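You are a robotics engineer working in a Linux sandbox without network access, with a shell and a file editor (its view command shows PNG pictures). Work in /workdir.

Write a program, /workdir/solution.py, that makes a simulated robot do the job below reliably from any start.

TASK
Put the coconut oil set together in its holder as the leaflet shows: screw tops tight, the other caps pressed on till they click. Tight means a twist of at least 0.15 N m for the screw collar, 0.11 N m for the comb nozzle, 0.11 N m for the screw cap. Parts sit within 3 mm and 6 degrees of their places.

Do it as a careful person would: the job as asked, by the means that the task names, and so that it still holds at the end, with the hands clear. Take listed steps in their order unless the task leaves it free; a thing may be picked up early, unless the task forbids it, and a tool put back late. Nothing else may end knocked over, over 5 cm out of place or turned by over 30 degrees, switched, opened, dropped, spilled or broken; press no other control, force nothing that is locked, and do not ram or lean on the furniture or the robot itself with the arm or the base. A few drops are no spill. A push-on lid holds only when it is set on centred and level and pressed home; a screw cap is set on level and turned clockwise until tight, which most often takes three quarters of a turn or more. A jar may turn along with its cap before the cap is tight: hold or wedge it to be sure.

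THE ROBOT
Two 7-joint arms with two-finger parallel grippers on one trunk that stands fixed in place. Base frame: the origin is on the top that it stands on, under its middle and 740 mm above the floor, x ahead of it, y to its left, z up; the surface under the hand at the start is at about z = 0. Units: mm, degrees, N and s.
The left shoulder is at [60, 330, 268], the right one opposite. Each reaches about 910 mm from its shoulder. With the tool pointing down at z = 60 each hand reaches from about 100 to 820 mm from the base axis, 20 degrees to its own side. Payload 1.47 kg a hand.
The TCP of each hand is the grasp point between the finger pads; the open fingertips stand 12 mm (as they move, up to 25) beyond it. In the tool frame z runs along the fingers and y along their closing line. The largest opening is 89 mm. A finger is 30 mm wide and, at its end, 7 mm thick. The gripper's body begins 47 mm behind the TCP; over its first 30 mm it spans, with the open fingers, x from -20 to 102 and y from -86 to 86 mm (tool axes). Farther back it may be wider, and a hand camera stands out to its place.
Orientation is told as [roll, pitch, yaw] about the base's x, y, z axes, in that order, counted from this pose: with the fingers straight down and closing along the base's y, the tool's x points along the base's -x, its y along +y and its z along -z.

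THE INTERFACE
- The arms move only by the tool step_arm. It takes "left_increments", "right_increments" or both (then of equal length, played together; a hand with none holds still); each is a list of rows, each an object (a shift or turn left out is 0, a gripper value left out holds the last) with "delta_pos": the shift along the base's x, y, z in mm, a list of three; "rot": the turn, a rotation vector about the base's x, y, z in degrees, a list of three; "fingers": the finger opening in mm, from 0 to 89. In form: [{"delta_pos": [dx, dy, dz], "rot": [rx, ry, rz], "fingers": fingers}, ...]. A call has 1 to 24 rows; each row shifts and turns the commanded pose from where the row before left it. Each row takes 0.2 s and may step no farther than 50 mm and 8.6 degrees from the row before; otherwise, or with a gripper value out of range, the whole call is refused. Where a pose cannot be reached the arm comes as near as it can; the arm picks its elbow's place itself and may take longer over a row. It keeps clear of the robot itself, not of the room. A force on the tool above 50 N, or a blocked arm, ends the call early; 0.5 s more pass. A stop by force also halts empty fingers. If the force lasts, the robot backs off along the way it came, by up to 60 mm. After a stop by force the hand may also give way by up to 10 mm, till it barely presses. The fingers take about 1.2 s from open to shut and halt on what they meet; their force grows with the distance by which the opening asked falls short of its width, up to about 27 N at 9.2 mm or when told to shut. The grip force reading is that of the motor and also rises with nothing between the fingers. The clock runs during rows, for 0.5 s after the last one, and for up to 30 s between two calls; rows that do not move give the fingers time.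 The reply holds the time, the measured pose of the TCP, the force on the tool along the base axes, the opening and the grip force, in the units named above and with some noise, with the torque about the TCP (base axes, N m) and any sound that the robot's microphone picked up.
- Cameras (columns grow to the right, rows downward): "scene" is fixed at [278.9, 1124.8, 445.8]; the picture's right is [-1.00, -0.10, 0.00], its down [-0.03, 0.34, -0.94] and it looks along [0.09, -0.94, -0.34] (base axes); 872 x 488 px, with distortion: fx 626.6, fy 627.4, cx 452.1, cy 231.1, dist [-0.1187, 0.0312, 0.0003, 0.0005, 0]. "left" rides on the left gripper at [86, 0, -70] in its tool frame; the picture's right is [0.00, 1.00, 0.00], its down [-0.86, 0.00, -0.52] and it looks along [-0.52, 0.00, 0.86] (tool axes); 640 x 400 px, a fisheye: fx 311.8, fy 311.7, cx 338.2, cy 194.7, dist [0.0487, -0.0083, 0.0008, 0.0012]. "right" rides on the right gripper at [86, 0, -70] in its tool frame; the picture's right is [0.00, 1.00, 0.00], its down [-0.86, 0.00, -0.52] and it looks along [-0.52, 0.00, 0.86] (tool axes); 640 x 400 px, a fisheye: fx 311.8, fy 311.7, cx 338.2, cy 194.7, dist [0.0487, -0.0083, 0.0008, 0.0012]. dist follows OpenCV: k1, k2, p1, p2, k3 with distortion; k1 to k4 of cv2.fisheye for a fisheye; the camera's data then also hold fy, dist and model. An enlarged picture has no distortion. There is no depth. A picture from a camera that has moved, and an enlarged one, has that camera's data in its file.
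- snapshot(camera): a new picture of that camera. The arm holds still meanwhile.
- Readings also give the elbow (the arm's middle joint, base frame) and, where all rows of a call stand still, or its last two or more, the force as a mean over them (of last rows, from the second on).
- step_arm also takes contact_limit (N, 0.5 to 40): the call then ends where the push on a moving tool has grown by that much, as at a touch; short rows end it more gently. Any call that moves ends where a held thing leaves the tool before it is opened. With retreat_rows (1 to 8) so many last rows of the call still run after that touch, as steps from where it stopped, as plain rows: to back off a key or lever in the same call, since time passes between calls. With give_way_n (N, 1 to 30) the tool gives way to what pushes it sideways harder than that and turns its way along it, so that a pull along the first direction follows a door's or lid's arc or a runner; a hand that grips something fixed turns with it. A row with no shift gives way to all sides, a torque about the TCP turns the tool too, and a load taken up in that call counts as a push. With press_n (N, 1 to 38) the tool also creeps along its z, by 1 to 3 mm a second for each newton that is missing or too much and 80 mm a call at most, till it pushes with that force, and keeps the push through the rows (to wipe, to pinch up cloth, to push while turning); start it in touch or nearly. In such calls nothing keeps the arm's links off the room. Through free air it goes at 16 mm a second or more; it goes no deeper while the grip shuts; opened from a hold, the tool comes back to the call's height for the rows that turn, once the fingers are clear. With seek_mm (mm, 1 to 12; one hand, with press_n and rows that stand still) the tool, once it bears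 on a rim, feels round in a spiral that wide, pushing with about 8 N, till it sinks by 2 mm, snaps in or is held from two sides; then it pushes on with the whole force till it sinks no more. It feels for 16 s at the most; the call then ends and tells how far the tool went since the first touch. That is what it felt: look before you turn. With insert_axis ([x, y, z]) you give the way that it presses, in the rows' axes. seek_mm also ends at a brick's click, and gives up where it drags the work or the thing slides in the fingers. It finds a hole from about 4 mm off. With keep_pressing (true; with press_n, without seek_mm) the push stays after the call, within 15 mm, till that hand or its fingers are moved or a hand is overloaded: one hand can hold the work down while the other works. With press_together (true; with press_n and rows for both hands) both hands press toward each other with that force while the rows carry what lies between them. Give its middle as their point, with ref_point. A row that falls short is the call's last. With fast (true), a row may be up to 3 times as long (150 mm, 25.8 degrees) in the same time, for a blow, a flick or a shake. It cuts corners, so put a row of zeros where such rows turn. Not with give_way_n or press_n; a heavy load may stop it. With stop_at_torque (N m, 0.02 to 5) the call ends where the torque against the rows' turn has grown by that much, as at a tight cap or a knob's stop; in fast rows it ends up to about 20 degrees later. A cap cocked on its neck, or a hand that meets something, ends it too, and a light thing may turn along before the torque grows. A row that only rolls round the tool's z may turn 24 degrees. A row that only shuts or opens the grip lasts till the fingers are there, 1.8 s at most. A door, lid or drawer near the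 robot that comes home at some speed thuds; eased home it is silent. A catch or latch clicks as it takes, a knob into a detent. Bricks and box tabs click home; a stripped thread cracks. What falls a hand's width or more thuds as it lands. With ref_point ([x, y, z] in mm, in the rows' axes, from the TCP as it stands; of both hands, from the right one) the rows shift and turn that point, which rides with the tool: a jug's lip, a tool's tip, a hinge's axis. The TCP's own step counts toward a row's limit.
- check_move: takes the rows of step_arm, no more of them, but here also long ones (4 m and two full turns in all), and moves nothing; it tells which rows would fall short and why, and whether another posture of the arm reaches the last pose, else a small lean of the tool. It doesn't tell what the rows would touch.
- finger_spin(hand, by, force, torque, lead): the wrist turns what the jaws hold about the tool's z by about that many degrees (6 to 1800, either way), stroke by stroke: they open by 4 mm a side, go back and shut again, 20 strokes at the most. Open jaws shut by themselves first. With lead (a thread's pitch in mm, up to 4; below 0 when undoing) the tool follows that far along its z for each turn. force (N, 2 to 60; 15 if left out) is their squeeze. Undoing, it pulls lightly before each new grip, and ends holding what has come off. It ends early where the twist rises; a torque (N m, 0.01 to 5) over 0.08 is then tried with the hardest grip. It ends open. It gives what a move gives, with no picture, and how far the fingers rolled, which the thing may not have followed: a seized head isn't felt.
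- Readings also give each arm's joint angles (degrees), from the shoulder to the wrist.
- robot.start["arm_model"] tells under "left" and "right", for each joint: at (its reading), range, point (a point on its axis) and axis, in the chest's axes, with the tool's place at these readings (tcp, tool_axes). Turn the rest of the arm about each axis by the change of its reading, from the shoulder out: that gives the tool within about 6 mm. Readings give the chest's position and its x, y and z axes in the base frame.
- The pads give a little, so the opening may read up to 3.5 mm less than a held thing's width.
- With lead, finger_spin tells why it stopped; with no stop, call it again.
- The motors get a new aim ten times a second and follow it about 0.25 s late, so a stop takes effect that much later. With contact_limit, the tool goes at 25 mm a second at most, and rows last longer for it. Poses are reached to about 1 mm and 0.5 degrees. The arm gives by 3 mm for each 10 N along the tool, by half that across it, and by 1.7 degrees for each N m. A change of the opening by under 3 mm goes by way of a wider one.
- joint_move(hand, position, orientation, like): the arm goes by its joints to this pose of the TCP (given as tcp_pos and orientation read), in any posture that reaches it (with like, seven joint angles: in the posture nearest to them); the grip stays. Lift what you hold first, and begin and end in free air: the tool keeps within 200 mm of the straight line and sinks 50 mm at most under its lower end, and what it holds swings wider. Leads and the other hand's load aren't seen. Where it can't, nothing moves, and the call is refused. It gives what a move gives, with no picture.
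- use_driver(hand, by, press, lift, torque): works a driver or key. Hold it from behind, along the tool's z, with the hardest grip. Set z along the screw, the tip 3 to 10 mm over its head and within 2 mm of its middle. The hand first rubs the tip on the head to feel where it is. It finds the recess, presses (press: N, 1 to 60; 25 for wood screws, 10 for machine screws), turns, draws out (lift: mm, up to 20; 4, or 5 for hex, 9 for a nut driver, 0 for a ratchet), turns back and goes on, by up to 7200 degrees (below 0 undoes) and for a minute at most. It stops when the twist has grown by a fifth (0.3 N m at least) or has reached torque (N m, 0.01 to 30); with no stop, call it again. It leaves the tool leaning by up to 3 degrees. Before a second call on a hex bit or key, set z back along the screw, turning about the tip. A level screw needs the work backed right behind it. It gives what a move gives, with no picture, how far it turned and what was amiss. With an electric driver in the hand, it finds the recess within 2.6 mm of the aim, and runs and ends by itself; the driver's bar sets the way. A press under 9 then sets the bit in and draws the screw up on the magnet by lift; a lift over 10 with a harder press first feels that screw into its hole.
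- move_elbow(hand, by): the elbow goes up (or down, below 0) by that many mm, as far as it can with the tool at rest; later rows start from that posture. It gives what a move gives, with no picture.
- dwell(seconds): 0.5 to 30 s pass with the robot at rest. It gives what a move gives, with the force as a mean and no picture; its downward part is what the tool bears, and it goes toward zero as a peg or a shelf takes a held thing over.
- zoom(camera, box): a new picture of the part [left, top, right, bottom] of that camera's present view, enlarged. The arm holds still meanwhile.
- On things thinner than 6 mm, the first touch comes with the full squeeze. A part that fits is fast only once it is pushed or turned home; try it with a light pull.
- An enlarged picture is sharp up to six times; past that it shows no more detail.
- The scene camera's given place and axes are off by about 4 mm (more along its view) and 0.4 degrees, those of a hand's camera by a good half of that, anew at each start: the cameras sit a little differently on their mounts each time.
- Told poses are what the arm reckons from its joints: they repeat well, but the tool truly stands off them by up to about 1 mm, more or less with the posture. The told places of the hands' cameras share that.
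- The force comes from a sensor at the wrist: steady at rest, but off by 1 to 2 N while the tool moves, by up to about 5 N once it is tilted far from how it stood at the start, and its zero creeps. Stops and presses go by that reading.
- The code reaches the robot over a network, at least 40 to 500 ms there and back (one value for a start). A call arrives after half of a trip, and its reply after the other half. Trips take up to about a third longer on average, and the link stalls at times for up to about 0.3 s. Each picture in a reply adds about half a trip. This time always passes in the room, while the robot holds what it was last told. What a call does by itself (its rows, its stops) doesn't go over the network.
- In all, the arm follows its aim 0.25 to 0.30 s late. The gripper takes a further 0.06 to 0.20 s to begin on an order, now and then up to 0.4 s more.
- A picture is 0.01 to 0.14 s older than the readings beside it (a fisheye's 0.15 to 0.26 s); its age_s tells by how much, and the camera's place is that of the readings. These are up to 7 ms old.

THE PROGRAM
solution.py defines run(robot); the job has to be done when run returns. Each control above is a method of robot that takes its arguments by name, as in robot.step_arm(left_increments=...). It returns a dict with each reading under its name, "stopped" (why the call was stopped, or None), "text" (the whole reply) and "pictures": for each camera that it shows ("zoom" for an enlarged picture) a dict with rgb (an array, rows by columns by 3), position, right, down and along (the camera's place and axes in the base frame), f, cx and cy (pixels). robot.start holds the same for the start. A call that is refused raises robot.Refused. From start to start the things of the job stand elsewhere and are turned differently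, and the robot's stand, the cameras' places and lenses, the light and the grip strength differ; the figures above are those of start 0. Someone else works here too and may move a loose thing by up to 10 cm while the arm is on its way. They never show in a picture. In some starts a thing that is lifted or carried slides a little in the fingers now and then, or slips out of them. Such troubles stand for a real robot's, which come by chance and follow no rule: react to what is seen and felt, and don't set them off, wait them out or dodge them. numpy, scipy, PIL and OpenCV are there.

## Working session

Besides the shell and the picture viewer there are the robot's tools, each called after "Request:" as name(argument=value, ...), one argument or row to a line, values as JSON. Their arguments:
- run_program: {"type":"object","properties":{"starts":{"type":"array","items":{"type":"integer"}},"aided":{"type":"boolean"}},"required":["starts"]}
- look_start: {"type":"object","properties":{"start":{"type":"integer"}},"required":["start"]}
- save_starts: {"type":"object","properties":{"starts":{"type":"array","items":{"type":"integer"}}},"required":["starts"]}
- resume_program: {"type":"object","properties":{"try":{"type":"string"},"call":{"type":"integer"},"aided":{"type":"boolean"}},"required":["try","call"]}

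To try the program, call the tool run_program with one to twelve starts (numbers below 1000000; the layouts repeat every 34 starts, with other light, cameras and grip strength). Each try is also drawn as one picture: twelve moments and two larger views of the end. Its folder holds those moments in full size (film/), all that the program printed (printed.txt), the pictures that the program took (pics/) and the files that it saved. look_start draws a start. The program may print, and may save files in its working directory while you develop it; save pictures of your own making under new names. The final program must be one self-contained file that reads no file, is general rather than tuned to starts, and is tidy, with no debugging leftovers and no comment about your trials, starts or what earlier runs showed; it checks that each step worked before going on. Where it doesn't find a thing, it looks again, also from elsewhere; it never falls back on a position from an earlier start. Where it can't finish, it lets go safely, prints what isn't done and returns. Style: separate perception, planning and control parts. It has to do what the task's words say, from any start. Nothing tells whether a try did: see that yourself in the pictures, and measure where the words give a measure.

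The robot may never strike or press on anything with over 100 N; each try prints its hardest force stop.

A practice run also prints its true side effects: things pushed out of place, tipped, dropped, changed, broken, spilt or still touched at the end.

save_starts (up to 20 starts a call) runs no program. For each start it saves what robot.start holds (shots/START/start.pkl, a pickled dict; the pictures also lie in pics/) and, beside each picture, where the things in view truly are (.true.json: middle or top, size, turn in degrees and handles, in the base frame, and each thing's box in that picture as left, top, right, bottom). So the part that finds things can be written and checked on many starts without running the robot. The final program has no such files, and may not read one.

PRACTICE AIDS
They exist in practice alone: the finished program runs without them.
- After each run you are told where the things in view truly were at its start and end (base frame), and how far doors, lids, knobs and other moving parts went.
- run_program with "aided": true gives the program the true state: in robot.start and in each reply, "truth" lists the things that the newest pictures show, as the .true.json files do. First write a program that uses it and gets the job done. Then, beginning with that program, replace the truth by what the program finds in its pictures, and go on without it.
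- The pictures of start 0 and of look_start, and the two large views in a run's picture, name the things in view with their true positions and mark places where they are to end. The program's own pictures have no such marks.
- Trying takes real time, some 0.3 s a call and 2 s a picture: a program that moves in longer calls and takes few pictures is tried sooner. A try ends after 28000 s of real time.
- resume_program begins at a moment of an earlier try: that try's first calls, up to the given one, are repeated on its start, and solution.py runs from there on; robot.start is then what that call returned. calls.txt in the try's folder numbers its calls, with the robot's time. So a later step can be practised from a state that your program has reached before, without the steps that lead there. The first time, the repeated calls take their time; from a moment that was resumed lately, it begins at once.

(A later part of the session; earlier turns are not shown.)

```bash
cd /workdir && cat src/42_closeups.py src/25_parts.py; cat tools/dbg.py
```

```text
# ======================================================================================
# Perception: telling and measuring things in enlarged pictures
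# ======================================================================================

LEAST_SUPPORT = 0.42
FAINT = 0.23
TRACKED = 0.33
SURE = 0.55
BEYOND_DOUBT = 95.0
LEAST_COLOUR = 0.2
LEAST_RIBS = 0.45
FEWEST_EDGES = 60
YAW_PERIODS = {"holder": 360, "block": 180, "brown": 90, "white": 90, "blue": 90, "blue with roller": 90}
RESTING_TILTS = {"pump": (82,), "nozzle": (100, 96), "roller": (90, 131, 180)}
LEANING_TILTS = (35, 62, 115)


def is_upright(pose):
    return pose.tilt < 20


def is_inverted(pose):
    return pose.tilt > 160


def is_lying(pose):
    return not (is_upright(pose) or is_inverted(pose))


def agree(one, other):
    return np.linalg.norm(one.p - other.p) < 1.5


def is_raised(spot):
    """Whether a spot lies in or on another thing rather than on the table."""
    return spot[2] > 5


def resting_tilts(name):
    """The tilts, other than upright, at which a part comes to rest on level ground."""
    return RESTING_TILTS.get(name, (90, 180))


def attitudes(name, tilts):
    """A spread of attitudes with these tilts; the nozzle's comb points to one side."""
    return [turn(UP * yaw) @ turn([0, tilt, 0]) @ turn(UP * roll)
            for tilt in tilts for yaw in range(0, 360 if tilt < 180 else YAW_PERIODS.get(name, 1), 30)
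            for roll in ((-104, 104) if name == "nozzle" else (0,))]


def resting(name, spot, attitude):
    """The pose of a part that rests in this attitude with its middle over a spot of the ground."""
    pose = Pose(spot - attitude @ SHAPES[name].middle, attitude)
    return pose.shifted(UP * (spot[2] - lowest(name, pose)))


def lowest(name, pose):
    return (pose @ SHAPES[name].corners)[:, 2].min()


def likeliest(fits):
    return max(fits, key=lambda fit: fit.support * min(fit.count / 120, 1))


def overlaps(name, pose, things):
    """Whether a part in this pose would lie within one of the things, each a (shape, pose)."""
    skin = pose @ SHAPES[name].skin[::7]
    return any(piece.solid(place, 0).distance(skin).min() < -5 for shape, place in things for piece in shape.pieces)


class CloseUp:
    """An enlarged picture from a hand's camera; shifts are reckoned in the level axes of that hand."""

    def __init__(self, picture, tint, tool, opening):
        self.picture, self.tint, self.tool = picture, tint, tool
        self.hand = hand_covers(tool, opening)
        self.axes = turn(UP * heading(np.cross(tool.R[:, 1], -UP)))

    def in_view(self, covers):
        """The hand, and those of the covers that may be in the picture."""
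        spans = [self.picture.project(pose @ shape.corners[::3]) for shape, pose in covers]
        size = self.picture.width, self.picture.height
        return self.hand + [cover for cover, span in zip(covers, spans)
                            if (span.max(0) > -30).all() and (span.min(0) - 30 < size).all()]

    def fitter(self, name, covers):
        return Fitter(SHAPES[name], [(self.picture, self.in_view(covers))], self.axes)

    def tints_at(self, points):
        pixels = self.picture.project(points).astype(np.float32)[None]
        smooth = cv2.blur(self.picture.rgb, (3, 3))
        patch = cv2.remap(smooth, pixels, None, cv2.INTER_LINEAR, borderMode=cv2.BORDER_REPLICATE)
        return log_tints(patch[0]) - self.tint

    def colour_share(self, name, pose, covers):
        """How much of a thing's inside, as seen, has its colour."""
        rim = SHAPES[name].outline(pose, self.picture, self.in_view(covers), 120)[0]
        if not len(rim):
            return 0.0
        core = np.outer(np.clip(rim[:, 2], 3, SHAPES[name].height - 3), UP)
        return float(likeness(self.tints_at(pose @ (0.6 * rim + 0.4 * core)), TEMPLATES[name].colour).mean())

    def ribbed_share(self, pose, covers):
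        """How much of the screw cap's side, as seen, has ribs that run along its axis."""
        picture, eye = self.picture, self.picture.pose.p
        points = pose @ np.vstack([circle(11.7, z) for z in range(6, 25, 3)])
        outward = unit(np.cross(np.cross(pose.R[:, 2], points - pose.p), pose.R[:, 2]))
        points = points[((outward * unit(eye - points)).sum(1) > 0.25) & picture.inside(picture.project(points), 3)]
        points = points[~hidden_by(self.in_view(covers), points, eye)]
        if len(points) < 10:
            return 0.0
        pixels = picture.project(points)
        across = unit(picture.project(points + pose.R[:, 2]) - pixels)[:, ::-1] * [1, -1]
        scale = picture.focus[0] / np.linalg.norm(pose.p - eye)
        return float(picture.edges_near(pixels, across, 0.5 * scale)[1].mean())

    def bears_out(self, name, fit, covers):
        """Bottles are told by their size, the mirror-like cap by its ribs if it lies, and the rest by colour."""
        fewest = FEWEST_EDGES if is_raised(fit.pose.p) or is_lying(fit.pose) else 2 * FEWEST_EDGES
        if fit.support <= (LEAST_SUPPORT if name in PARTS else SURE) or fit.count <= fewest:
            return False
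        if name == "cap":
            return not is_lying(fit.pose) or self.ribbed_share(fit.pose, covers) > LEAST_RIBS
        return name in POCKETS or self.colour_share(name, fit.pose, covers) > LEAST_COLOUR

    def comb_turned(self, pose):
        """The nozzle's pose, turned about its axis to where its teeth are seen: against the ground, or as stripes."""
        picture, eye = self.picture, self.picture.pose.p
        stem = Shape(SHAPES["nozzle"].pieces[:3])
        teeth = np.array([(x, 0, z) for x in np.linspace(6.5, 22, 9) for z in np.linspace(26, 55, 16)])
        stripes = np.array([cv2.dilate(edges, np.ones((5, 5))) for edges in picture.directed_edges])

        def evidence(turned):
            points = turned @ teeth
            pixels = picture.project(points)
            along, upward = (picture.project(points + axis) - pixels for axis in (turned.R[:, 0], turned.R[:, 2]))
            area = np.abs(along[:, 0] * upward[:, 1] - along[:, 1] * upward[:, 0]) / np.square(along).sum(1).max() + 0.1
            seen = picture.inside(pixels) & ~hidden_by(self.hand + [(stem, pose)], points, eye, 0.3)
            column, row = np.round(pixels * seen[:, None]).astype(int).T
            striped = stripes[np.round(heading(along) / 22.5 + 4).astype(int) % 8, row, column]
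            free = ~stem.hides(pose, eye + 1.5 * (points - eye), eye, 0.5)
            cue = likeness(self.tints_at(points), "green") * np.where(free, 0.6 + 0.4 * striped, striped) - 0.3
            within = np.where(teeth[:, 0] < 21, 1, -1)
            return (seen * np.sqrt(area) * cue * np.linalg.norm(along, axis=1) * within).sum()

        return max((pose @ Pose.upright((0, 0, 0), yaw) for yaw in range(0, 360, 4)), key=evidence)

    def right_way_round(self, name, pose, covers):
        """A cap's outline is much the same end for end; its opening, a dark hole, tells which end is in view."""
        if name not in CAP_MOUTHS:
            return pose
        eye, radius = self.picture.pose.p, CAP_MOUTHS[name]
        ends = pose, pose @ Pose(UP * SHAPES[name].height, turn([180, 0, 0]))
        opened, closed = sorted(ends, key=lambda end: end.R[:, 2] @ (eye - end.p))
        fitter = Fitter(Shape([lathe((radius, 0), (radius, 0.05))]), [(self.picture, self.in_view(covers))], opened.R)
        rim = fitter.refine(opened, (0.7, 0.7, 0, 0, 0, 0), 0.7)
        if opened.R[:, 2] @ unit(opened.p - eye) < 0.17 or rim.count < 200:
            return pose
        inside, outside = (np.median(self.tints_at(rim.pose @ circle(r, 0))[:, 2])
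                           for r in (0.6 * radius, radius + 1.1))
        return opened if rim.support > LEAST_SUPPORT and outside - inside > 0.5 else closed

    def track(self, name, pose, covers, reach, turn_by=0.0):
        """The fit of a thing that stands or lies within `reach` mm and `turn_by` degrees of this pose."""
        turn_by = turn_by if name in YAW_PERIODS or is_lying(pose) else 0.0
        step = max(0.6, reach / 9, np.ptp(SHAPES[name].corners) / 150)
        fitter, span = self.fitter(name, covers), (reach, reach, 0, 0, 0, turn_by)
        fit = fitter.find(pose, span, step)
        if name == "nozzle" and fit.support > LEAST_SUPPORT / 2:
            fit = fitter.refine(self.comb_turned(fit.pose), span, step)
        return fit

    def in_hand(self, name, pose):
        """The fit of a held part that has not tilted; it is taken to have slid only if that fits far better."""
        fitter, square = self.fitter(name, []), name in POCKETS
        kept = fitter.find(pose, (3, 1, 0, 0, 0, 0), 0.6, (3, 1, 0, 0, 0, square))
        sunk = fitter.find(pose, (4, 0, 4.2, 0, 0, 0), 0.6, (4, 1, 4, 0, 0, square))
        return sunk if sunk.support > kept.support + (0.0 if square else 0.1) else kept

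    def slid(self, name, pose):
        """The fit of a held part that may have slid or tilted between the fingers."""
        return self.fitter(name, []).find(pose, (8, 0, 10, 0, 20, 0), 1.0, (6, 1, 8, 1, 15, name in POCKETS))

    def seated(self, name, seat, covers):
        """The fit of a part that stands on its seat or somewhat higher."""
        return self.fitter(name, covers).find(seat, (1.2, 1.2, 8, 0, 0, 0), 0.6, (1, 1, 8, 0, 0, name in POCKETS))

    def _fallen(self, name, spot, covers, tilts, free=False):
        """The best fits of a part that lies near a spot at one of these tilts, or at any tilt near them if `free`."""
        fitter, reach = self.fitter(name, covers), 14 + SHAPES[name].height / 3
        roughs = [fitter.search(resting(name, spot, attitude), np.array([reach, reach, 0, 0, 0, 12]), reach / 11, 1)[0]
                  for attitude in attitudes(name, tilts)]
        fits = []
        for rough in sorted(roughs, key=lambda fit: fit.support * np.sqrt(fit.count))[-6:]:
            fit = fitter.refine(rough.pose, (5, 5, 0, 0, 0, 20), 3)
            if free:
                pose = fitter.refine(fit.pose, (5, 5, 5, 20, 20, 20), 3).pose
                ground = np.r_[(pose @ SHAPES[name].middle)[:2], spot[2]]
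                fit = self.track(name, resting(name, ground, pose.R), covers, 8, 6)
            fits.append(fit)
        return fits

    def _standing(self, name, guess, covers):
        """The best fits of a thing that stands near the guess, turned in all the ways that can be told apart."""
        if name in PARTS:
            return [self.track(name, Pose.upright(guess.p, yaw), covers, 14, 15)
                    for yaw in range(0, YAW_PERIODS.get(name, 1), 30)]
        return [self.track(name, guess @ Pose.upright((0, 0, 0), yaw), covers, 16, 8)
                for yaw in range(0, YAW_PERIODS[name], 180)]

    def _anyhow(self, name, guess, covers):
        """The best fit of a part that has come to rest near the guess, on level ground or leaning on something."""
        def possible(fits):
            fits = [fit for fit in fits if fit.weight > BEYOND_DOUBT or not overlaps(name, fit.pose, covers)]
            return likeliest([Fit(guess)] + fits)

        fit = possible(self._standing(name, guess, covers) + self._fallen(name, guess.p, covers, resting_tilts(name)))
        fit = possible([fit, self.track(name, fit.pose, covers, 14, 8)])
        if fit.support > SURE + 0.15:
            return fit
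        leaning = possible(self._fallen(name, guess.p, covers, resting_tilts(name)[:1] + LEANING_TILTS, free=True))
        return leaning if leaning.support > max(fit.support + 0.08, SURE - 0.05) else fit

    def identify(self, name, guess, covers, state):
        """The pose of the thing if it is "seated" at the guess, or "standing" or "fallen" near it; else None."""
        if state == "seated":
            fit = self.seated(name, guess, covers)
        elif state == "fallen":
            fit = self._anyhow(name, guess, covers)
            if is_raised(guess.p) and (fit.support < SURE - 0.04 or fit.count < 100):
                return None
        else:
            fit = likeliest(self._standing(name, guess, covers))
            fit = likeliest([fit, self.track(name, fit.pose, covers, 14, 8)])
        return self.right_way_round(name, fit.pose, covers) if self.bears_out(name, fit, covers) else None


# ======================================================================================
# The set
# ======================================================================================

class Part(NamedTuple):
    """One part of the set. Heights count from a part's foot, along its axis."""

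    title: str
    onto: str           # what it is fitted to
    how: str            # "set", "press" or "screw"
    seat: float         # the height of its foot over that thing's foot when it is home
    travel: float       # how far above its seat it may first bear, once it has found its way
    width: float        # between the fingers
    reach: float        # the height that the fingertips go down to
    waist: float        # the height at which it is gripped when it lies
    twist: float = 0.0  # what counts as tight, in N m


PARTS = {
    "brown": Part("brown bottle", "holder", "set", 8, 5.0, 42, 48, 42),
    "white": Part("white bottle", "holder", "set", 8, 5.0, 36, 55, 52),
    "blue": Part("blue bottle", "holder", "set", 8, 5.0, 28, 36, 38),
    "pump": Part("pump", "brown", "set", 29.7, 2.5, 12, 62.5, 41),
    "roller": Part("roller ball insert", "blue", "press", 66, 3.5, 15, 7.5, 9.5),
    "cap": Part("screw cap", "blue", "screw", 60.3, 9.0, 23, 8, 21, 0.11),
    "collar": Part("screw collar", "brown", "screw", 76.5, 9.0, 27, 3, 9, 0.15),
    "nozzle": Part("comb nozzle", "white", "screw", 87, 9.0, 27, 4, 6, 0.11),
    "tip": Part("tip cap", "nozzle", "press", 62, 4.0, 13, 3, 9),
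    "button": Part("pump button", "pump", "press", 75.5, 4.0, 16, 3, 9),
    "hood": Part("pump hood", "collar", "press", 15.5, 3.0, 26, 12, 25),
}
# ---------------------------------------------------------------- development harness
import pickle as _pk, time as _time, sys as _sys, traceback as _tb, resource as _res
np.set_printoptions(precision=1,suppress=True,linewidth=220)
_log=open('log.txt','w',buffering=1); _print=print
def log(*a): _print(*a,file=_log)
def print(*a): _print(*a); log('PRINT',*a)
_NAMES={'marble bottle holder':'holder','brown square bottle':'brown','white square bottle':'white','blue square bottle':'blue','pump':'pump','screw collar':'collar','pump button':'button','pump hood':'hood','comb nozzle':'nozzle','tip cap':'tip','roller ball insert':'roller','screw cap':'cap','leaflet':'leaflet'}
class _D: n=0; pics=0; truth={}; world=None; crew=None; data=open('data.pkl','wb'); t0=_time.time()
def _stack(skip=2):
    f=_sys._getframe(skip); out=[]
    while f and f.f_code.co_name!='run' and len(out)<9:
        if not f.f_code.co_name.startswith(('<','_w')) and f.f_code.co_name not in('call','play'): out.append(f.f_code.co_name)
        f=f.f_back
    return '<'.join(out[:3])
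def _truth(tr):
    if isinstance(tr,dict): tr=tr.get('things',tr)
    for t in tr:
        if t['name'] in _NAMES:
            n=_NAMES[t['name']]; o=_D.truth.get(n)
            if o and np.linalg.norm(np.subtract(o['centre'],t['centre']))>4 and not(_D.crew and _D.crew.load and _D.crew.load.name==n): log('   TRUTH moved',n,np.array(o['centre']),'->',np.array(t['centre']),t['foot_top_z'],t['yaw'])
            _D.truth[n]=t
def _tp(n):
    t=_D.truth.get(n)
    if not t: return None
    P=Pose.upright([*t['centre'][:2],t['foot_top_z'][0]],t['yaw'])
    return P@Pose([-3.5,0,0]) if n=='nozzle' else P
_call=Link.call
def _wcall(self,name,**k):
    if _D.n==0 and 'truth' in self.robot.start: _truth(self.robot.start['truth'])
    try: r=_call(self,name,**k)
    except Trouble as t: log('REFUSED',name,t,k if name!='step_arm' else ''); raise
    _D.n+=1
    h=k.get('hand') or k.get('camera') or ('left' if 'left_increments' in k else 'right' if 'right_increments' in k else '')
    s=f"{_D.n} {r.get('time',0):.0f}s {name[:5]} {h[:1]} {_stack()}"
    if name in('step_arm','joint_move'):
        s+=f" p{np.array(r[h+'_tcp_pos'])} o{np.array(r[h+'_orientation'])} F{np.array(r.get(h+'_mean force',r[h+'_ft_force']))} Mz {r[h+'_wrist_torque'][2]:.2f} w {r[h+'_opening']}"
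        if name=='joint_move': s+=f" dq {np.abs(np.array(r[h+'_joint angles'])-k['like']).max():.0f}"
        c=_D.crew
        if c and c.load and c.load.hand==h and PARTS[c.load.name].onto in c.world.places:
            m=(c.arms[h].pose@c.load.grip).p-c.world.seat(c.load.name).p
            if np.abs(m).max()<40: s+=f' miss{m}'
    if r.get('heard'): s+=f" HEARD {r['heard']}"
    if r.get('stopped'): s+=' STOP '+r['stopped'][:150]
    if 'truth' in r: _truth(r['truth'])
    for c,d in r.get('pictures',{}).items():
        _D.pics+=1; s+=f' pic{_D.pics}'
        d={k2:v for k2,v in d.items() if k2!='rgb'}; d.update(n=_D.n,tag=_stack(),cam=h,png=cv2.imencode('.png',r['pictures'][c]['rgb'][...,:3],[cv2.IMWRITE_PNG_COMPRESSION,1])[1],state={k2:v for k2,v in self.state.items() if k2 not in('pictures','text','truth','arm_model')},T=dict(_D.truth))
        c=_D.crew
        if c: d.update(P={n:(v.p,v.R) for n,v in c.world.places.items()},mounts={h2:(e.mount.p,e.mount.R) for h2,e in c.eyes.items()},tints={h2:e.tint for h2,e in c.eyes.items()},load=c.load and (c.load.hand,c.load.name,c.load.grip.p,c.load.grip.R))
        _pk.dump(d,_D.data); _D.data.flush()
    log(s); return r
Link.call=_wcall
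_cinit=Crew.__init__
def _wcinit(self,robot): _cinit(self,robot); _D.crew=self
Crew.__init__=_wcinit
def _name(shape): return next((n for n,v in SHAPES.items() if v is shape),'fingers')
def _err(n,pose,axes):
    t=_tp(n)
    if not t: return ''
    return f' true{(pose.p-t.p)@axes}'+(f' {wrap(pose.yaw-t.yaw,YAW_PERIODS.get(n,360)):.1f}' if n in YAW_PERIODS or n in('nozzle','leaflet') else '')
_find=Fitter.find
def _wfind(self,pose,*a,**k):
    f=_find(self,pose,*a,**k); n=_name(self.shape); st=_stack()
    if 'identify' not in st: log(f'   fit {n} {st} sup {f.support:.2f}/{f.count} d{(f.pose.p-pose.p)@self.axes} r{turn_vector(f.pose.R@pose.R.T)@self.axes}'+_err(n,f.pose,self.axes))
    return f
Fitter.find=_wfind
_bears=CloseUp.bears_out
def _wbears(self,n,fit,covers):
    r=_bears(self,n,fit,covers); log(f'   bears {n} {_stack()} {r} sup {fit.support:.2f}/{fit.count} col {self.colour_share(n,fit.pose,covers):.2f} tilt {fit.pose.tilt:.0f} at{fit.pose.p}'+_err(n,fit.pose,np.eye(3))); return r
CloseUp.bears_out=_wbears
_cand=Survey.candidates
def _wcand(self,n,*a,**k):
    r=_cand(self,n,*a,**k); t=_tp(n if n!='block' else 'pump')
    log(f'   cand {n}',*[f'{s:.2f}'+(f'({np.linalg.norm((P.p-t.p)[:2]):.0f})' if t else str(P.p[:2].round())) for s,P in r]); return r
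Survey.candidates=_wcand
def _wrap_run(run):
    def wrapped(robot):
        try: run(robot)
        except Exception: log(_tb.format_exc()); _print(_tb.format_exc()[-600:])
        log('END calls',_D.n,'pics',_D.pics,'cpu',round(_time.process_time()),'real',round(_time.time()-_D.t0),'MB',_res.getrusage(0).ru_maxrss//1024)
    return wrapped
if 'run' in globals(): run=_wrap_run(run)
```

```bash
cd /workdir && cat src/20_robot.py; cat tools/rv.py; cat tools/fake.py | head -80
```

```text
# ======================================================================================
# The robot's own shape and kinematics
# ======================================================================================

HANDS = ("left", "right")
FULL_OPENING = 89.0
HALF_OPEN = 50.0
EMPTY = 2.0
PALM = -48.0
FINGER_HALF_WIDTH = 15.0
SELF_GAP = 12.0
COLUMN_GAP = 19.0
STAND_GAP = 5.0
JOINT_STIFFNESS = np.array([550, 1200, 1000, 800, 500, 800, 500]) * 1000.0
TOOL_SOFTNESS = np.array([0.15, 0.15, 0.3])


def fingertip(opening):
    """How far the fingertips stand beyond the TCP; they swing on 55 mm links."""
    return float(np.sqrt(55.0 ** 2 - (opening / 2 - 9.0) ** 2) - 30.0)


@functools.lru_cache(maxsize=None)
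def hand_balls(opening):
    """Balls (x, y, z, radius) that fill the gripper, in the tool frame."""
    tip, half = fingertip(opening), opening / 2
    pivot = np.array([half + 14, tip - 46])
    knuckle = np.array([np.interp(opening, [0, 40, 60, 89], [44, 62, 69, 78]),
                        np.interp(opening, [0, 40, 60, 89], [-42, -50, -57, -69])])
    balls = []
    for side in (-1, 1):
        balls += [(x, side * (half + 3.5), tip - z, 3.5) for x in (-12, -6, 0, 6, 12) for z in (3.5, 9)]
        balls += [(x, side * (half + 7.5), tip - z, 7.5) for x in (-9, 0, 9) for z in (17, 27, 37, 46)]
        balls += [(0, side * y, z, 10) for y, z in np.linspace(pivot, knuckle, 4)[1:]]
        balls += [(0, side * (knuckle[0] + 45) / 2, (knuckle[1] - 85) / 2, 10)]
        balls += [(x, side * y, PALM - 10, 10) for x in (-14, 14) for y in (8, 25, 42)]
        balls += [(0, side * 26, -80, 28), (0, side * 20, -105, 34), (0, side * 13, -132, 38)]
        balls += [(-43, side * 7, z, 18) for z in (-96, -112)] + [(0, side * 44, -172, 14)]
    balls += [(0, 0, z, 40) for z in (-160, -190, -220, -250)] + [(93, 0, -85, 19)]
    balls += [(x, 0, z, 8) for x, z in np.linspace((42, -125), (78, -100), 4)]
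    return np.array(balls, float)


def stand_solids(shoulders):
    """The mast between the arms and the arms' fixed columns."""
    mast = Pose((0, 10, 0))
    solids = [Cylinder(mast, 52, 0, 52, STAND_GAP), Cylinder(mast, 40, 0, 80, STAND_GAP),
              Box(mast.shifted([-20, 0, 76]), (194, 66, 26), STAND_GAP),
              Cylinder(mast.shifted([-80, 0, 0]), 38, 76, 114, STAND_GAP),
              Capsule((-12, 10, 98), (-230, 10, 990), 20, SELF_GAP)]
    for x, y, _ in shoulders:
        foot = Pose((x, y, 0))
        solids += [Cylinder(foot, 49, 0, 230, STAND_GAP), Cylinder(foot, 64, 0, 12, STAND_GAP),
                   Box(foot.shifted([-75, 0, 5]), (64, 56, 38), STAND_GAP)]
    return solids


class Chain:
    """One arm's kinematics; joint angles come in batches, one posture a row."""

    def __init__(self, model, chest):
        self.at = np.array(model["at"], float)
        self.low, self.high = np.array(model["range"], float).T
        self.points = chest @ model["point"]
        self.axes = unit(model["axis"]) @ chest.R.T
        self.tool = chest @ Pose(model["tcp"], Rotation.from_matrix(np.transpose(model["tool_axes"])).as_matrix())
        self.skews = np.array([np.cross(np.eye(3), axis) for axis in self.axes])
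        self.shoulder = self.points[0]
        self.sense = float(np.sign(self.axes[0, 2]))

    def forward(self, q):
        """The tool's positions and axes, and a point on and the axis of every joint."""
        angles = np.radians(np.atleast_2d(q) - self.at)[..., None, None]
        R, t = np.tile(np.eye(3), (len(angles), 1, 1)), np.zeros((len(angles), 3))
        points, axes = [], []
        for i, skew in enumerate(self.skews):
            points.append(R @ self.points[i] + t)
            axes.append(R @ self.axes[i])
            R = R @ (np.eye(3) + np.sin(angles[:, i]) * skew + (1 - np.cos(angles[:, i])) * (skew @ skew))
            t = points[-1] - R @ self.points[i]
        return R @ self.tool.p + t, R @ self.tool.R, np.stack(points, 1), np.stack(axes, 1)

    def pose(self, q):
        p, R = self.forward(q)[:2]
        return Pose(p[0], R[0])

    def solve(self, p, R, seeds, rounds=25):
        """The postures nearest to the seeds that bring the tool to p and R, and which do."""
        q = np.array(np.atleast_2d(seeds), float)
        for done in range(rounds + 1):
            at, axes_now, points, axes = self.forward(q)
            miss = np.c_[(p - at) / 300, Rotation.from_matrix(R @ axes_now.transpose(0, 2, 1)).as_rotvec()]
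            reached = np.linalg.norm(miss, axis=1) < 1e-3
            if done == rounds or reached.all():
                return q, reached
            J = np.concatenate([np.cross(axes, at[:, None] - points) / 300, axes], 2)
            step = np.degrees(J @ np.linalg.solve(J.transpose(0, 2, 1) @ J + 2e-4 * np.eye(6), miss[..., None]))[..., 0]
            q = np.clip(q + step * np.minimum(1, 20 / (np.abs(step).max(1, keepdims=True) + 1e-9)),
                        self.low + 4, self.high - 4)

    def give(self, q, force):
        """How far a force on the tool shifts (mm) and turns (degrees) it."""
        at, R, points, axes = (v[0] for v in self.forward(q))
        levers = np.cross(axes, at - points)
        bends = levers @ force / JOINT_STIFFNESS
        return bends @ levers + R @ (force @ R * TOOL_SOFTNESS), np.degrees(bends @ axes)

    def seed(self, pose, swing=0.0):
        """A first guess with the elbow up, or swung to one side."""
        wrist = pose.p - 247 * pose.R[:, 2] - self.shoulder
        azimuth = heading(wrist)
        outward, rise = np.hypot(*wrist[:2]) - 76, wrist[2]
        span = np.clip(np.hypot(outward, rise), 150, 640)
        lean = 90 - np.degrees(np.arctan2(rise, outward) + np.arccos((298 ** 2 + span ** 2 - 351 ** 2) / (596 * span)))
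        bend = 180 - np.degrees(np.arccos((298 ** 2 + 351 ** 2 - span ** 2) / (596 * 351)))
        q = np.array([0, lean - 10, 0, min(bend + 23, 176), 0, 167 - lean - bend, 0], float)
        facing = heading(np.cross(pose.R[:, 1], -UP))
        q[[0, 2, 6]] = self.sense * np.array([wrap(azimuth + swing), -swing, -wrap(facing - azimuth)])
        return np.clip(q, self.low + 4, self.high - 4)

    def links(self, q):
        """The tool's positions and axes, and the links as capsules (ends, ends, radii), shoulder first."""
        p, R, points, axes = self.forward(q)
        shoulder, elbow, wrist = points[:, 0], points[:, 3], points[:, 4]
        side, hinge, nod = self.sense * axes[:, 1], self.sense * axes[:, 3], axes[:, 5]
        upper, fore = unit(points[:, 2] - shoulder), axes[:, 4]
        fore = fore * np.sign(((wrist - elbow) * fore).sum(1, keepdims=True))
        corners = [shoulder - 16 * side, shoulder + 65 * side, shoulder + 65 * side + 110 * upper,
                   shoulder + 110 * upper, shoulder + 200 * upper - 15 * hinge, elbow + 8 * hinge,
                   elbow - 80 * hinge, wrist - 270 * fore - 10 * hinge, wrist - 130 * fore, wrist - 28 * nod,
                   wrist + 28 * nod, p - 247 * R[:, :, 2]]
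        radii = np.array([52, 52, 50, 48, 48, 48, 50, 44, 44, 43, 41], float)
        corners = np.stack(corners, 1)
        return p, R, (corners[:, :-1], corners[:, 1:], radii)

    def link_solids(self, q):
        starts, ends, radii = self.links(q)[2]
        return [Capsule(a, b, r, SELF_GAP) for a, b, r in zip(starts[0], ends[0], radii)]

    def solids(self, q, opening):
        """The whole arm in one posture, as an obstacle."""
        tool = self.pose(q)
        wide = max(52.0, opening / 2 + 45)
        hand = [((0, 0, -247), (0, 0, -80), 54), ((40, 0, -125), (93, 0, -85), 20), ((0, 0, -80), (0, 0, 10), 25),
                ((0, 25 - wide, -55), (0, wide - 25, -55), 28)]
        hand += [((0, y, -40), (0, y, 10), 18) for y in (-opening / 2 - 7, opening / 2 + 7)]
        return self.link_solids(q) + [Capsule(tool @ a, tool @ b, r, SELF_GAP) for a, b, r in hand]
"""rv.py RUN pic[:name,name] ... -> view/a.png ; names are drawn at the believed place, NAME! at the true one"""
from side import *
import os
def pics(run):
    f=open(glob.glob(f'/workdir/runs/{run}*/data.pkl')[0] if '_' not in run else f'/workdir/runs/{run}/data.pkl','rb'); out=[None]
    while True:
        try: out.append(pickle.load(f))
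        except Exception: return out
def tp(d,n):
    t=d['T'][n]; P=Pose.upright([*t['centre'][:2],t['foot_top_z'][0]],t['yaw']); return P@Pose([-3.5,0,0]) if n=='nozzle' else P
def closeup(d):
    d['rgb']=cv2.imdecode(d['png'],1); h=d['cam']
    if h=='scene': return CloseUp(Picture(d),None,Pose(),50)
    if h+'_opening' not in d['state']: return CloseUp(Picture(d),d['tints'][h],Picture(d).pose@Pose(*d['mounts'][h]).inverse(),50)
    T=tool(d,h); return CloseUp(Picture(d,T@Pose(*d['mounts'][h])),d['tints'][h],T,d['state'][h+'_opening'])
def places(d):
    P={n:Pose(*v) for n,v in d['P'].items()}
    if d['load']: h,n,p,R=d['load']; P[n]=tool(d,h)@Pose(p,R)
    return P
if __name__=='__main__':
    ims=[];labs=[]; scale=float(os.environ.get('S',.6))
    for a in sys.argv[1:]:
        if '_' in a: D=pics(a); continue
        k,names=(a.split(':')+[''])[:2]; d=D[int(k)]; v=closeup(d); P=places(d)
        ims.append(draw(v.picture,[(SHAPES[n.strip('!')],tp(d,n[:-1]) if n[-1]=='!' else P[n]) for n in names.split(',') if n],v.hand,count=150)); labs.append(a)
    cv2.imwrite('/workdir/view/a.png',montage(ims,min(len(ims),int(os.environ.get('C',3))),scale,labs))
from chk1 import *
class Fake:
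    class Refused(Exception): pass
    def __init__(s,n):
        s.start=start(n); s.st=dict(s.start); chest=Pose(s.st["chest position"],np.transpose(s.st["chest axes"])); s.ch={h:Chain(s.st['arm_model'][h],chest) for h in HANDS}; s.moves=0
    def set(s,h,q):
        s.st=dict(s.st); p,o=s.ch[h].pose(q).reading(); s.st.update({h+'_joint angles':list(q),h+'_tcp_pos':p,h+'_orientation':o,'stopped':None}); return s.st
    def joint_move(s,hand,position,orientation,like): s.moves+=1; return s.set(hand,like)
    def step_arm(s,**k):
        for h in HANDS:
            for r in k.get(h+'_increments',[]):
                q=np.array(s.st[h+'_joint angles']); P=s.ch[h].pose(q)
                q=s.ch[h].solve(P.p+r.get('delta_pos',0),turn(r.get('rot',(0,0,0)))@P.R,q)[0][0]; s.set(h,q)
                if 'fingers' in r: s.st[h+'_opening']=r['fingers']
        return s.st
def crew_for(n):
    R=Fake(n); C=Crew(R); W=C.world
    for m,t in things(n).items(): W.places[m]=tpose(t)
    W.places['nozzle']=W.places['nozzle']@Pose([-3.5,0,0]); W.places['block']=W.places['pump']@BLOCK_HOLES[0].inverse()
    C.wake(); return R,C
if __name__=='__main__':
  for s in map(int,sys.argv[1:]):
    t0=time.time(); R,C=crew_for(s); W,P=C.world,C.planner; out=[]
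    def go(m,tag):
        t=time.time(); k=R.moves
        try: C.travel(m.hand,m.postures); r=''
        except Trouble as e: r='!!'; C.link.state=R.set(m.hand,m.postures[0])
        t=time.time()-t
        if r or t>3 or R.moves-k>6: out.append(f'{tag}{m.hand[0]}{r}:{R.moves-k}/{t:.0f}s')
    for n in PARTS:
        for k in range(3):
            if n not in W.places: break
            L=P.leg(n)
            if not L: out.append(n+' NOLEG'); break
            h=L.pick.hand; C.arms[h].fingers(PARTS[n].width+14); go(L.pick,n+'-pick-'); grip=L.pick.goal.inverse()@W.places.pop(n); C.load=Load(h,n,grip); C.arms[h].fingers(PARTS[n].width)
            m=P.fit(h,n,grip) if L.spot is None else P.set_down(h,n,grip,L.spot)
            if not m: out.append(n+' NOFIT'); C.load=None; break
            go(m,n+'-put-'); C.load=None; W.places[n]=m.goal@grip
            if L.spot is None: break
        W.places[n]=W.seat(n)
    print(s,*out,f'moves {R.moves} {time.time()-t0:.0f}s',flush=True)
```

```bash
cd /workdir && grep -n "no room\|get tight" runs/039_start83/log.txt | head -5; grep -n "_screw\|_room_to_turn\|_tighten\|PRINT" runs/039_start83/log.txt | cut -c1-200 | awk 'NR<=75'
```

```text
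343:PRINT screw cap: the wrist has no room to turn it
427:PRINT screw cap: it does not get tight
607:PRINT comb nozzle: the wrist has no room to turn it
620:PRINT comb nozzle: the wrist has no room to turn it
632:PRINT comb nozzle: the wrist has no room to turn it
333:249 509s step_ r bear<_room_to_turn<_screw p[123.1 209.1 106.8] o[  0.   -0.5 167.9] F[-0.9 -0.9  0.6] Mz 0.00 w 22.4 miss[-0.4  0.1  5.5]
334:250 510s step_ r fingers<_room_to_turn<_screw p[123.1 209.1 106.7] o[  0.   -0.5 167.9] F[-0.8 -0.7  0.3] Mz 0.00 w 32.7 miss[-0.4  0.1  5.4]
335:251 511s step_ r _room_to_turn<_screw<_bring_home p[123.4 209.1 106.7] o[  0.    0.  167.9] F[-0.5 -0.4  0.3] Mz 0.00 w 32.7 miss[0.2 0.1 5.4]
336:252 512s step_ r roll<_room_to_turn<_screw p[123.5 208.9 107. ] o[   0.     0.1 -179.9] F[-0.3 -0.3  0.3] Mz -0.01 w 32.7 miss[ 0.4 -0.1  5.7]
337:253 514s step_ r fingers<_room_to_turn<_screw p[123.3 209.  106.9] o[  0.    0.  179.9] F[-0.7 -0.4  0.5] Mz 0.00 w 22.8 miss[0.1 0.  5.6]
338:254 515s step_ r bear<_screw<_bring_home p[123.2 208.9 106.8] o[ -0.1   0.1 179.9] F[-0.6 -0.2  3.4] Mz 0.00 w 22.8 miss[-0.  -0.   5.4]
339:255 516s step_ r roll<_screw<_bring_home p[123.2 208.7 106.1] o[  0.   -0.1 120. ] F[-0.6 -0.5  4.8] Mz 0.01 w 22.8 miss[-0.2 -0.6  4.7]
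343:PRINT screw cap: the wrist has no room to turn it
354:268 539s step_ r bear<_room_to_turn<_screw p[123.9 208.9 106.5] o[  0.2  -0.1 -12. ] F[-0.9 -0.7  0.9] Mz -0.01 w 22.4 miss[ 0.2 -0.1  4.8]
355:269 540s step_ r fingers<_room_to_turn<_screw p[123.9 208.9 106.5] o[  0.2  -0.1 -12. ] F[-1.  -0.6  0.6] Mz 0.00 w 32.7 miss[ 0.2 -0.1  4.8]
356:270 541s step_ r _room_to_turn<_screw<_bring_home p[123.9 208.9 106.5] o[  0.2  -0.1 -12. ] F[-1.  -0.4  0.5] Mz 0.00 w 32.7 miss[ 0.2 -0.1  4.8]
357:271 542s step_ r roll<_room_to_turn<_screw p[122.9 209.2 106.7] o[ 0.2 -0.2 -0.1] F[-0.6 -0.7  0.7] Mz -0.01 w 32.7 miss[-0.7  0.2  5. ]
358:272 543s step_ r fingers<_room_to_turn<_screw p[123.1 209.4 106.5] o[ 0.2 -0.2 -0.2] F[-0.9 -0.7  0.6] Mz 0.00 w 22.8 miss[-0.5  0.4  4.8]
359:273 545s step_ r bear<_screw<_bring_home p[123.1 209.4 106.4] o[ 0.  -0.1 -0.2] F[-0.4 -1.2  4. ] Mz -0.01 w 22.8 miss[-0.1 -0.1  4.7]
360:274 546s step_ r roll<_screw<_bring_home p[123.2 208.9 106.2] o[  0.2  -0.1 -18. ] F[-0.7 -0.7  4.3] Mz 0.02 w 22.8 miss[-0.1 -0.6  4.5]
361:275 547s step_ r bear<_room_to_turn<_screw p[123.3 209.  106.2] o[  0.1  -0.1 -18.1] F[-0.9 -0.3  1.2] Mz 0.00 w 22.8 miss[-0.  -0.6  4.5]
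362:276 548s step_ r fingers<_room_to_turn<_screw p[122.7 209.1 106. ] o[  0.1  -0.1 -18. ] F[-0.6 -0.4  0.6] Mz 0.00 w 33.1 miss[-0.6 -0.5  4.3]
363:277 549s step_ r _room_to_turn<_screw<_bring_home p[123.8 209.  106.2] o[  0.1  -0.1 -18. ] F[-0.5 -0.5  0.6] Mz 0.00 w 33.1 miss[ 0.5 -0.6  4.5]
364:278 550s step_ r roll<_room_to_turn<_screw p[122.7 210.2 106.7] o[ 0.2 -0.2  6.3] F[-0.7 -0.7  0.3] Mz 0.00 w 33.1 miss[-0.4  0.9  5. ]
365:279 551s step_ r fingers<_room_to_turn<_screw p[123.2 209.9 106.3] o[ 0.1 -0.2  6.1] F[-0.3 -1.2  0.5] Mz 0.00 w 22.8 miss[0.1 0.5 4.6]
366:280 552s step_ r bear<_screw<_bring_home p[123.8 209.4 106.2] o[0. 0. 6.] F[-0.3 -0.7  2.9] Mz -0.01 w 22.8 miss[ 0.5 -0.6  4.4]
367:281 553s step_ r roll<_screw<_bring_home p[123.7 208.9 105.9] o[  0.2   0.1 -17.8] F[-0.3 -1.2  4.1] Mz 0.01 w 22.8 miss[-0.  -1.   4.1]
368:282 554s step_ r bear<_room_to_turn<_screw p[123.7 209.  106. ] o[  0.1   0.1 -17.8] F[-0.6 -0.6  1.1] Mz -0.01 w 22.8 miss[-0.  -0.9  4.2]
369:283 556s step_ r fingers<_room_to_turn<_screw p[123.7 208.9 105.9] o[  0.1   0.1 -17.8] F[-0.5 -0.7  0.3] Mz -0.01 w 32.7 miss[-0.  -1.   4.1]
370:284 557s step_ r _room_to_turn<_screw<_bring_home p[123.7 209.  105.9] o[  0.1   0.1 -17.8] F[-0.6 -0.7  0.1] Mz 0.00 w 32.7 miss[-0.  -0.9  4.1]
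371:285 558s step_ r roll<_room_to_turn<_screw p[122.7 209.8 106.1] o[0.2 0.1 0.4] F[-0.4 -0.5  0.3] Mz 0.00 w 32.7 miss[-0.8 -0.1  4.3]
372:286 559s step_ r fingers<_room_to_turn<_screw p[123.4 209.2 105.8] o[0.1 0.1 0.3] F[-1.1 -0.9  0.5] Mz 0.01 w 22.8 miss[-0.1 -0.7  4. ]
373:287 560s step_ r bear<_screw<_bring_home p[123.4 209.  105.7] o[0.3 0.  0.3] F[-0.6 -1.1  3.4] Mz 0.01 w 22.8 miss[ 0.1 -0.1  4.1]
374:288 561s step_ r roll<_screw<_bring_home p[123.4 208.7 105.5] o[  0.1   0.1 -17.7] F[-0.3 -1.   3.8] Mz 0.01 w 22.8 miss[-0.1 -0.6  3.9]
375:289 562s step_ r bear<_room_to_turn<_screw p[123.5 208.8 105.6] o[  0.    0.2 -17.7] F[-0.8 -0.6  0.8] Mz 0.00 w 22.8 miss[-0.  -0.5  4. ]
376:290 563s step_ r fingers<_room_to_turn<_screw p[123.5 208.7 105.5] o[  0.    0.1 -17.6] F[-0.8 -0.6  0.5] Mz -0.01 w 32.7 miss[ 0.  -0.6  3.9]
377:291 564s step_ r _room_to_turn<_screw<_bring_home p[123.5 208.7 105.5] o[  0.    0.1 -17.6] F[-0.8 -0.6  0.5] Mz -0.01 w 32.7 miss[ 0.  -0.6  3.9]
378:292 565s step_ r roll<_room_to_turn<_screw p[122.9 209.3 105.9] o[0.1 0.1 0.4] F[-0.7 -0.7  0.3] Mz 0.01 w 32.7 miss[-0.5  0.1  4.3]
379:293 567s step_ r fingers<_room_to_turn<_screw p[123.1 209.6 105.7] o[0.  0.1 0.4] F[-0.8 -0.8  0.7] Mz 0.00 w 22.8 miss[-0.3  0.3  4.1]
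380:294 568s step_ r bear<_screw<_bring_home p[123.7 208.9 105.5] o[0.2 0.2 0.4] F[-1.4 -1.2  3.9] Mz 0.01 w 22.8 miss[ 0.5 -0.6  3.8]
381:295 569s step_ r roll<_screw<_bring_home p[123.5 208.8 105.3] o[  0.    0.1 -17.6] F[-1.7 -2.1  4.2] Mz 0.02 w 22.8 miss[ 0.2 -0.9  3.6]
382:296 570s step_ r bear<_room_to_turn<_screw p[123.5 208.7 105.3] o[  0.    0.1 -17.6] F[-1.1 -0.8  1.1] Mz 0.00 w 22.8 miss[ 0.2 -1.   3.6]
383:297 571s step_ r fingers<_room_to_turn<_screw p[123.5 208.8 105.2] o[  0.    0.1 -17.6] F[-0.7 -0.8  0.7] Mz 0.00 w 33.1 miss[ 0.2 -0.9  3.5]
384:298 572s step_ r _room_to_turn<_screw<_bring_home p[124.2 210.  105.1] o[  0.    0.1 -17.6] F[-0.5 -0.4  0.4] Mz -0.01 w 33.1 miss[0.9 0.3 3.4]
385:299 573s step_ r roll<_room_to_turn<_screw p[123.  209.6 106.2] o[0.1 0.  6.7] F[-1.  -1.1  0.6] Mz 0.00 w 33.1 miss[0.  0.1 4.5]
386:300 575s step_ r fingers<_room_to_turn<_screw p[124.  209.6 105.2] o[0.  0.1 6.5] F[-0.7 -1.   0.5] Mz 0.00 w 22.8 miss[1.  0.1 3.5]
387:301 576s step_ r bear<_screw<_bring_home p[123.9 209.3 105.1] o[0.2 0.  6.5] F[-0.5 -0.9  3.5] Mz 0.00 w 22.8 miss[-0.1 -0.2  3.5]
388:302 577s step_ r roll<_screw<_bring_home p[124.1 208.6 104.8] o[  0.1   0.1 -17.3] F[-0.5 -1.4  4.6] Mz 0.01 w 22.4 miss[-0.1 -0.7  3.2]
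389:303 578s step_ r bear<_room_to_turn<_screw p[124.2 208.6 104.9] o[  0.1   0.2 -17.3] F[-0.5 -0.7  1.2] Mz -0.01 w 22.4 miss[-0.  -0.7  3.3]
390:304 579s step_ r fingers<_room_to_turn<_screw p[124.2 208.6 104.8] o[  0.    0.1 -17.3] F[-0.7 -0.8  0.7] Mz 0.00 w 32.7 miss[ 0.  -0.8  3.2]
391:305 580s step_ r _room_to_turn<_screw<_bring_home p[123.4 210.  105. ] o[  0.    0.1 -17.3] F[-0.7 -0.6  0.2] Mz -0.01 w 32.7 miss[-0.8  0.6  3.4]
392:306 582s step_ r roll<_room_to_turn<_screw p[123.9 209.6 104.8] o[ 0.1 -0.3  6.8] F[-0.7 -0.6  0.1] Mz -0.01 w 32.7 miss[0.1 0.1 3.2]
393:307 583s step_ r fingers<_room_to_turn<_screw p[123.7 209.5 104.7] o[ 0.1 -0.2  6.7] F[-0.7 -0.8  0.1] Mz 0.00 w 22.4 miss[-0.1 -0.   3.1]
394:308 584s step_ r bear<_screw<_bring_home p[123.7 209.5 104.7] o[ 0.1 -0.2  6.7] F[-0.7 -1.   0.1] Mz 0.00 w 22.4 miss[0.  0.  3.3]
395:309 585s step_ r roll<_screw<_bring_home p[124.2 209.2 104.8] o[ -0.1  -0.3 -17.2] F[-1.  -1.1  0.7] Mz 0.00 w 22.4 miss[ 0.3 -0.4  3.4]
396:310 586s step_ r bear<_room_to_turn<_screw p[124.1 209.3 104.8] o[ -0.1  -0.3 -17. ] F[-0.9 -1.1  0.6] Mz 0.00 w 22.4 miss[ 0.3 -0.3  3.4]
397:311 588s step_ r fingers<_room_to_turn<_screw p[124.1 209.3 104.7] o[ -0.1  -0.3 -17. ] F[-0.8 -0.9  0.4] Mz 0.00 w 32.7 miss[ 0.3 -0.3  3.3]
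398:312 588s step_ r _room_to_turn<_screw<_bring_home p[124.1 209.3 104.7] o[ -0.1  -0.3 -17. ] F[-1.  -0.9  0.5] Mz 0.00 w 32.7 miss[ 0.3 -0.3  3.3]
399:313 590s step_ r roll<_room_to_turn<_screw p[123.2 209.3 104.7] o[-0.1 -0.3  0.8] F[-1.3 -0.7  0.4] Mz 0.01 w 32.7 miss[-0.5 -0.3  3.3]
400:314 591s step_ r fingers<_room_to_turn<_screw p[123.7 209.2 104.8] o[ 0.  -0.2  0.8] F[-0.7 -0.9  0.5] Mz 0.01 w 22.8 miss[-0.  -0.3  3.4]
401:315 592s step_ r bear<_screw<_bring_home p[123.7 209.2 104.8] o[ 0.  -0.2  0.8] F[-0.6 -0.8  0.5] Mz 0.00 w 22.8 miss[0.  0.  3.4]
402:316 593s step_ r roll<_screw<_bring_home p[124.  209.  104.7] o[ -0.1  -0.2 -17.2] F[-1.4 -0.8  0.2] Mz 0.01 w 22.8 miss[ 0.2 -0.2  3.3]
403:317 594s step_ r bear<_room_to_turn<_screw p[123.9 209.1 104.7] o[ -0.1  -0.2 -17.1] F[-1.1 -1.   0.2] Mz 0.00 w 22.8 miss[ 0.1 -0.1  3.3]
404:318 596s step_ r fingers<_room_to_turn<_screw p[124.  209.1 104.7] o[ -0.1  -0.2 -17.1] F[-0.9 -0.7  0.2] Mz 0.01 w 33.1 miss[ 0.2 -0.1  3.3]
405:319 597s step_ r _room_to_turn<_screw<_bring_home p[123.9 209.1 104.7] o[ -0.1  -0.2 -17.1] F[-0.8 -0.7  0.2] Mz 0.01 w 33.1 miss[ 0.1 -0.1  3.3]
406:320 598s step_ r roll<_room_to_turn<_screw p[123.3 210.1 104.7] o[ 0.  -0.2  1.1] F[-0.7 -0.6  0.5] Mz 0.00 w 33.1 miss[-0.4  0.9  3.3]
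407:321 599s step_ r fingers<_room_to_turn<_screw p[123.5 209.5 104.6] o[-0.1 -0.2  0.9] F[-0.4 -0.8  0.6] Mz 0.01 w 22.4 miss[-0.2  0.2  3.2]
408:322 600s step_ r bear<_screw<_bring_home p[123.5 209.5 104.6] o[-0.1 -0.2  0.9] F[-0.3 -1.   0.7] Mz 0.01 w 22.4 miss[0.  0.  3.3]
409:323 601s step_ r roll<_screw<_bring_home p[123.7 209.3 104.5] o[ -0.2  -0.1 -17.4] F[-0.9 -1.1  0.4] Mz 0.01 w 22.4 miss[-0.  -0.3  3.2]
410:324 602s step_ r bear<_room_to_turn<_screw p[123.7 209.3 104.5] o[ -0.2  -0.2 -17.3] F[-0.5 -1.   0.2] Mz 0.01 w 22.4 miss[ 0.  -0.3  3.2]
411:325 604s step_ r fingers<_room_to_turn<_screw p[123.7 209.3 104.5] o[ -0.2  -0.2 -17.3] F[-0.6 -0.7  0.2] Mz 0.00 w 32.7 miss[ 0.  -0.3  3.2]
412:326 605s step_ r _room_to_turn<_screw<_bring_home p[123.7 209.3 104.5] o[ -0.2  -0.2 -17.3] F[-0.5 -0.5  0.3] Mz 0.01 w 32.7 miss[ 0.  -0.3  3.2]
413:327 606s step_ r roll<_room_to_turn<_screw p[123.6 209.4 104.5] o[-0.1 -0.2  0.8] F[-0.2 -0.4  0.5] Mz 0.02 w 32.7 miss[ 0.1 -0.1  3.2]
414:328 607s step_ r fingers<_room_to_turn<_screw p[123.6 209.2 104.3] o[-0.1 -0.1  0.7] F[-0.6 -0.8  0.7] Mz 0.01 w 22.8 miss[ 0.  -0.3  3. ]
415:329 608s step_ r bear<_screw<_bring_home p[123.6 209.3 104.3] o[-0.1 -0.1  0.7] F[-0.6 -0.9  0.6] Mz 0.01 w 22.8 miss[-0.   0.1  3.2]
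416:330 609s step_ r roll<_screw<_bring_home p[123.8 209.1 104.2] o[ -0.2  -0.1 -17.6] F[-1.  -0.6  0.9] Mz 0.02 w 22.8 miss[ 0.1 -0.2  3.1]
417:331 610s step_ r bear<_room_to_turn<_screw p[123.8 209.1 104.2] o[ -0.2  -0.1 -17.5] F[-0.8 -0.7  0.7] Mz 0.01 w 22.8 miss[ 0.1 -0.2  3.1]
418:332 612s step_ r fingers<_room_to_turn<_screw p[123.8 209.1 104.1] o[ -0.2  -0.1 -17.5] F[-0.7 -0.6  0.6] Mz 0.00 w 32.7 miss[ 0.1 -0.2  3. ]
419:333 613s step_ r _room_to_turn<_screw<_bring_home p[123.8 209.1 104.1] o[ -0.2  -0.1 -17.5] F[-0.6 -0.7  0.5] Mz 0.00 w 32.7 miss[ 0.1 -0.2  3. ]
420:334 614s step_ r roll<_room_to_turn<_screw p[123.6 210.  104.8] o[-0.1 -0.1  0.7] F[-0.8 -0.6  0.4] Mz 0.00 w 32.7 miss[-0.   0.8  3.7]
```

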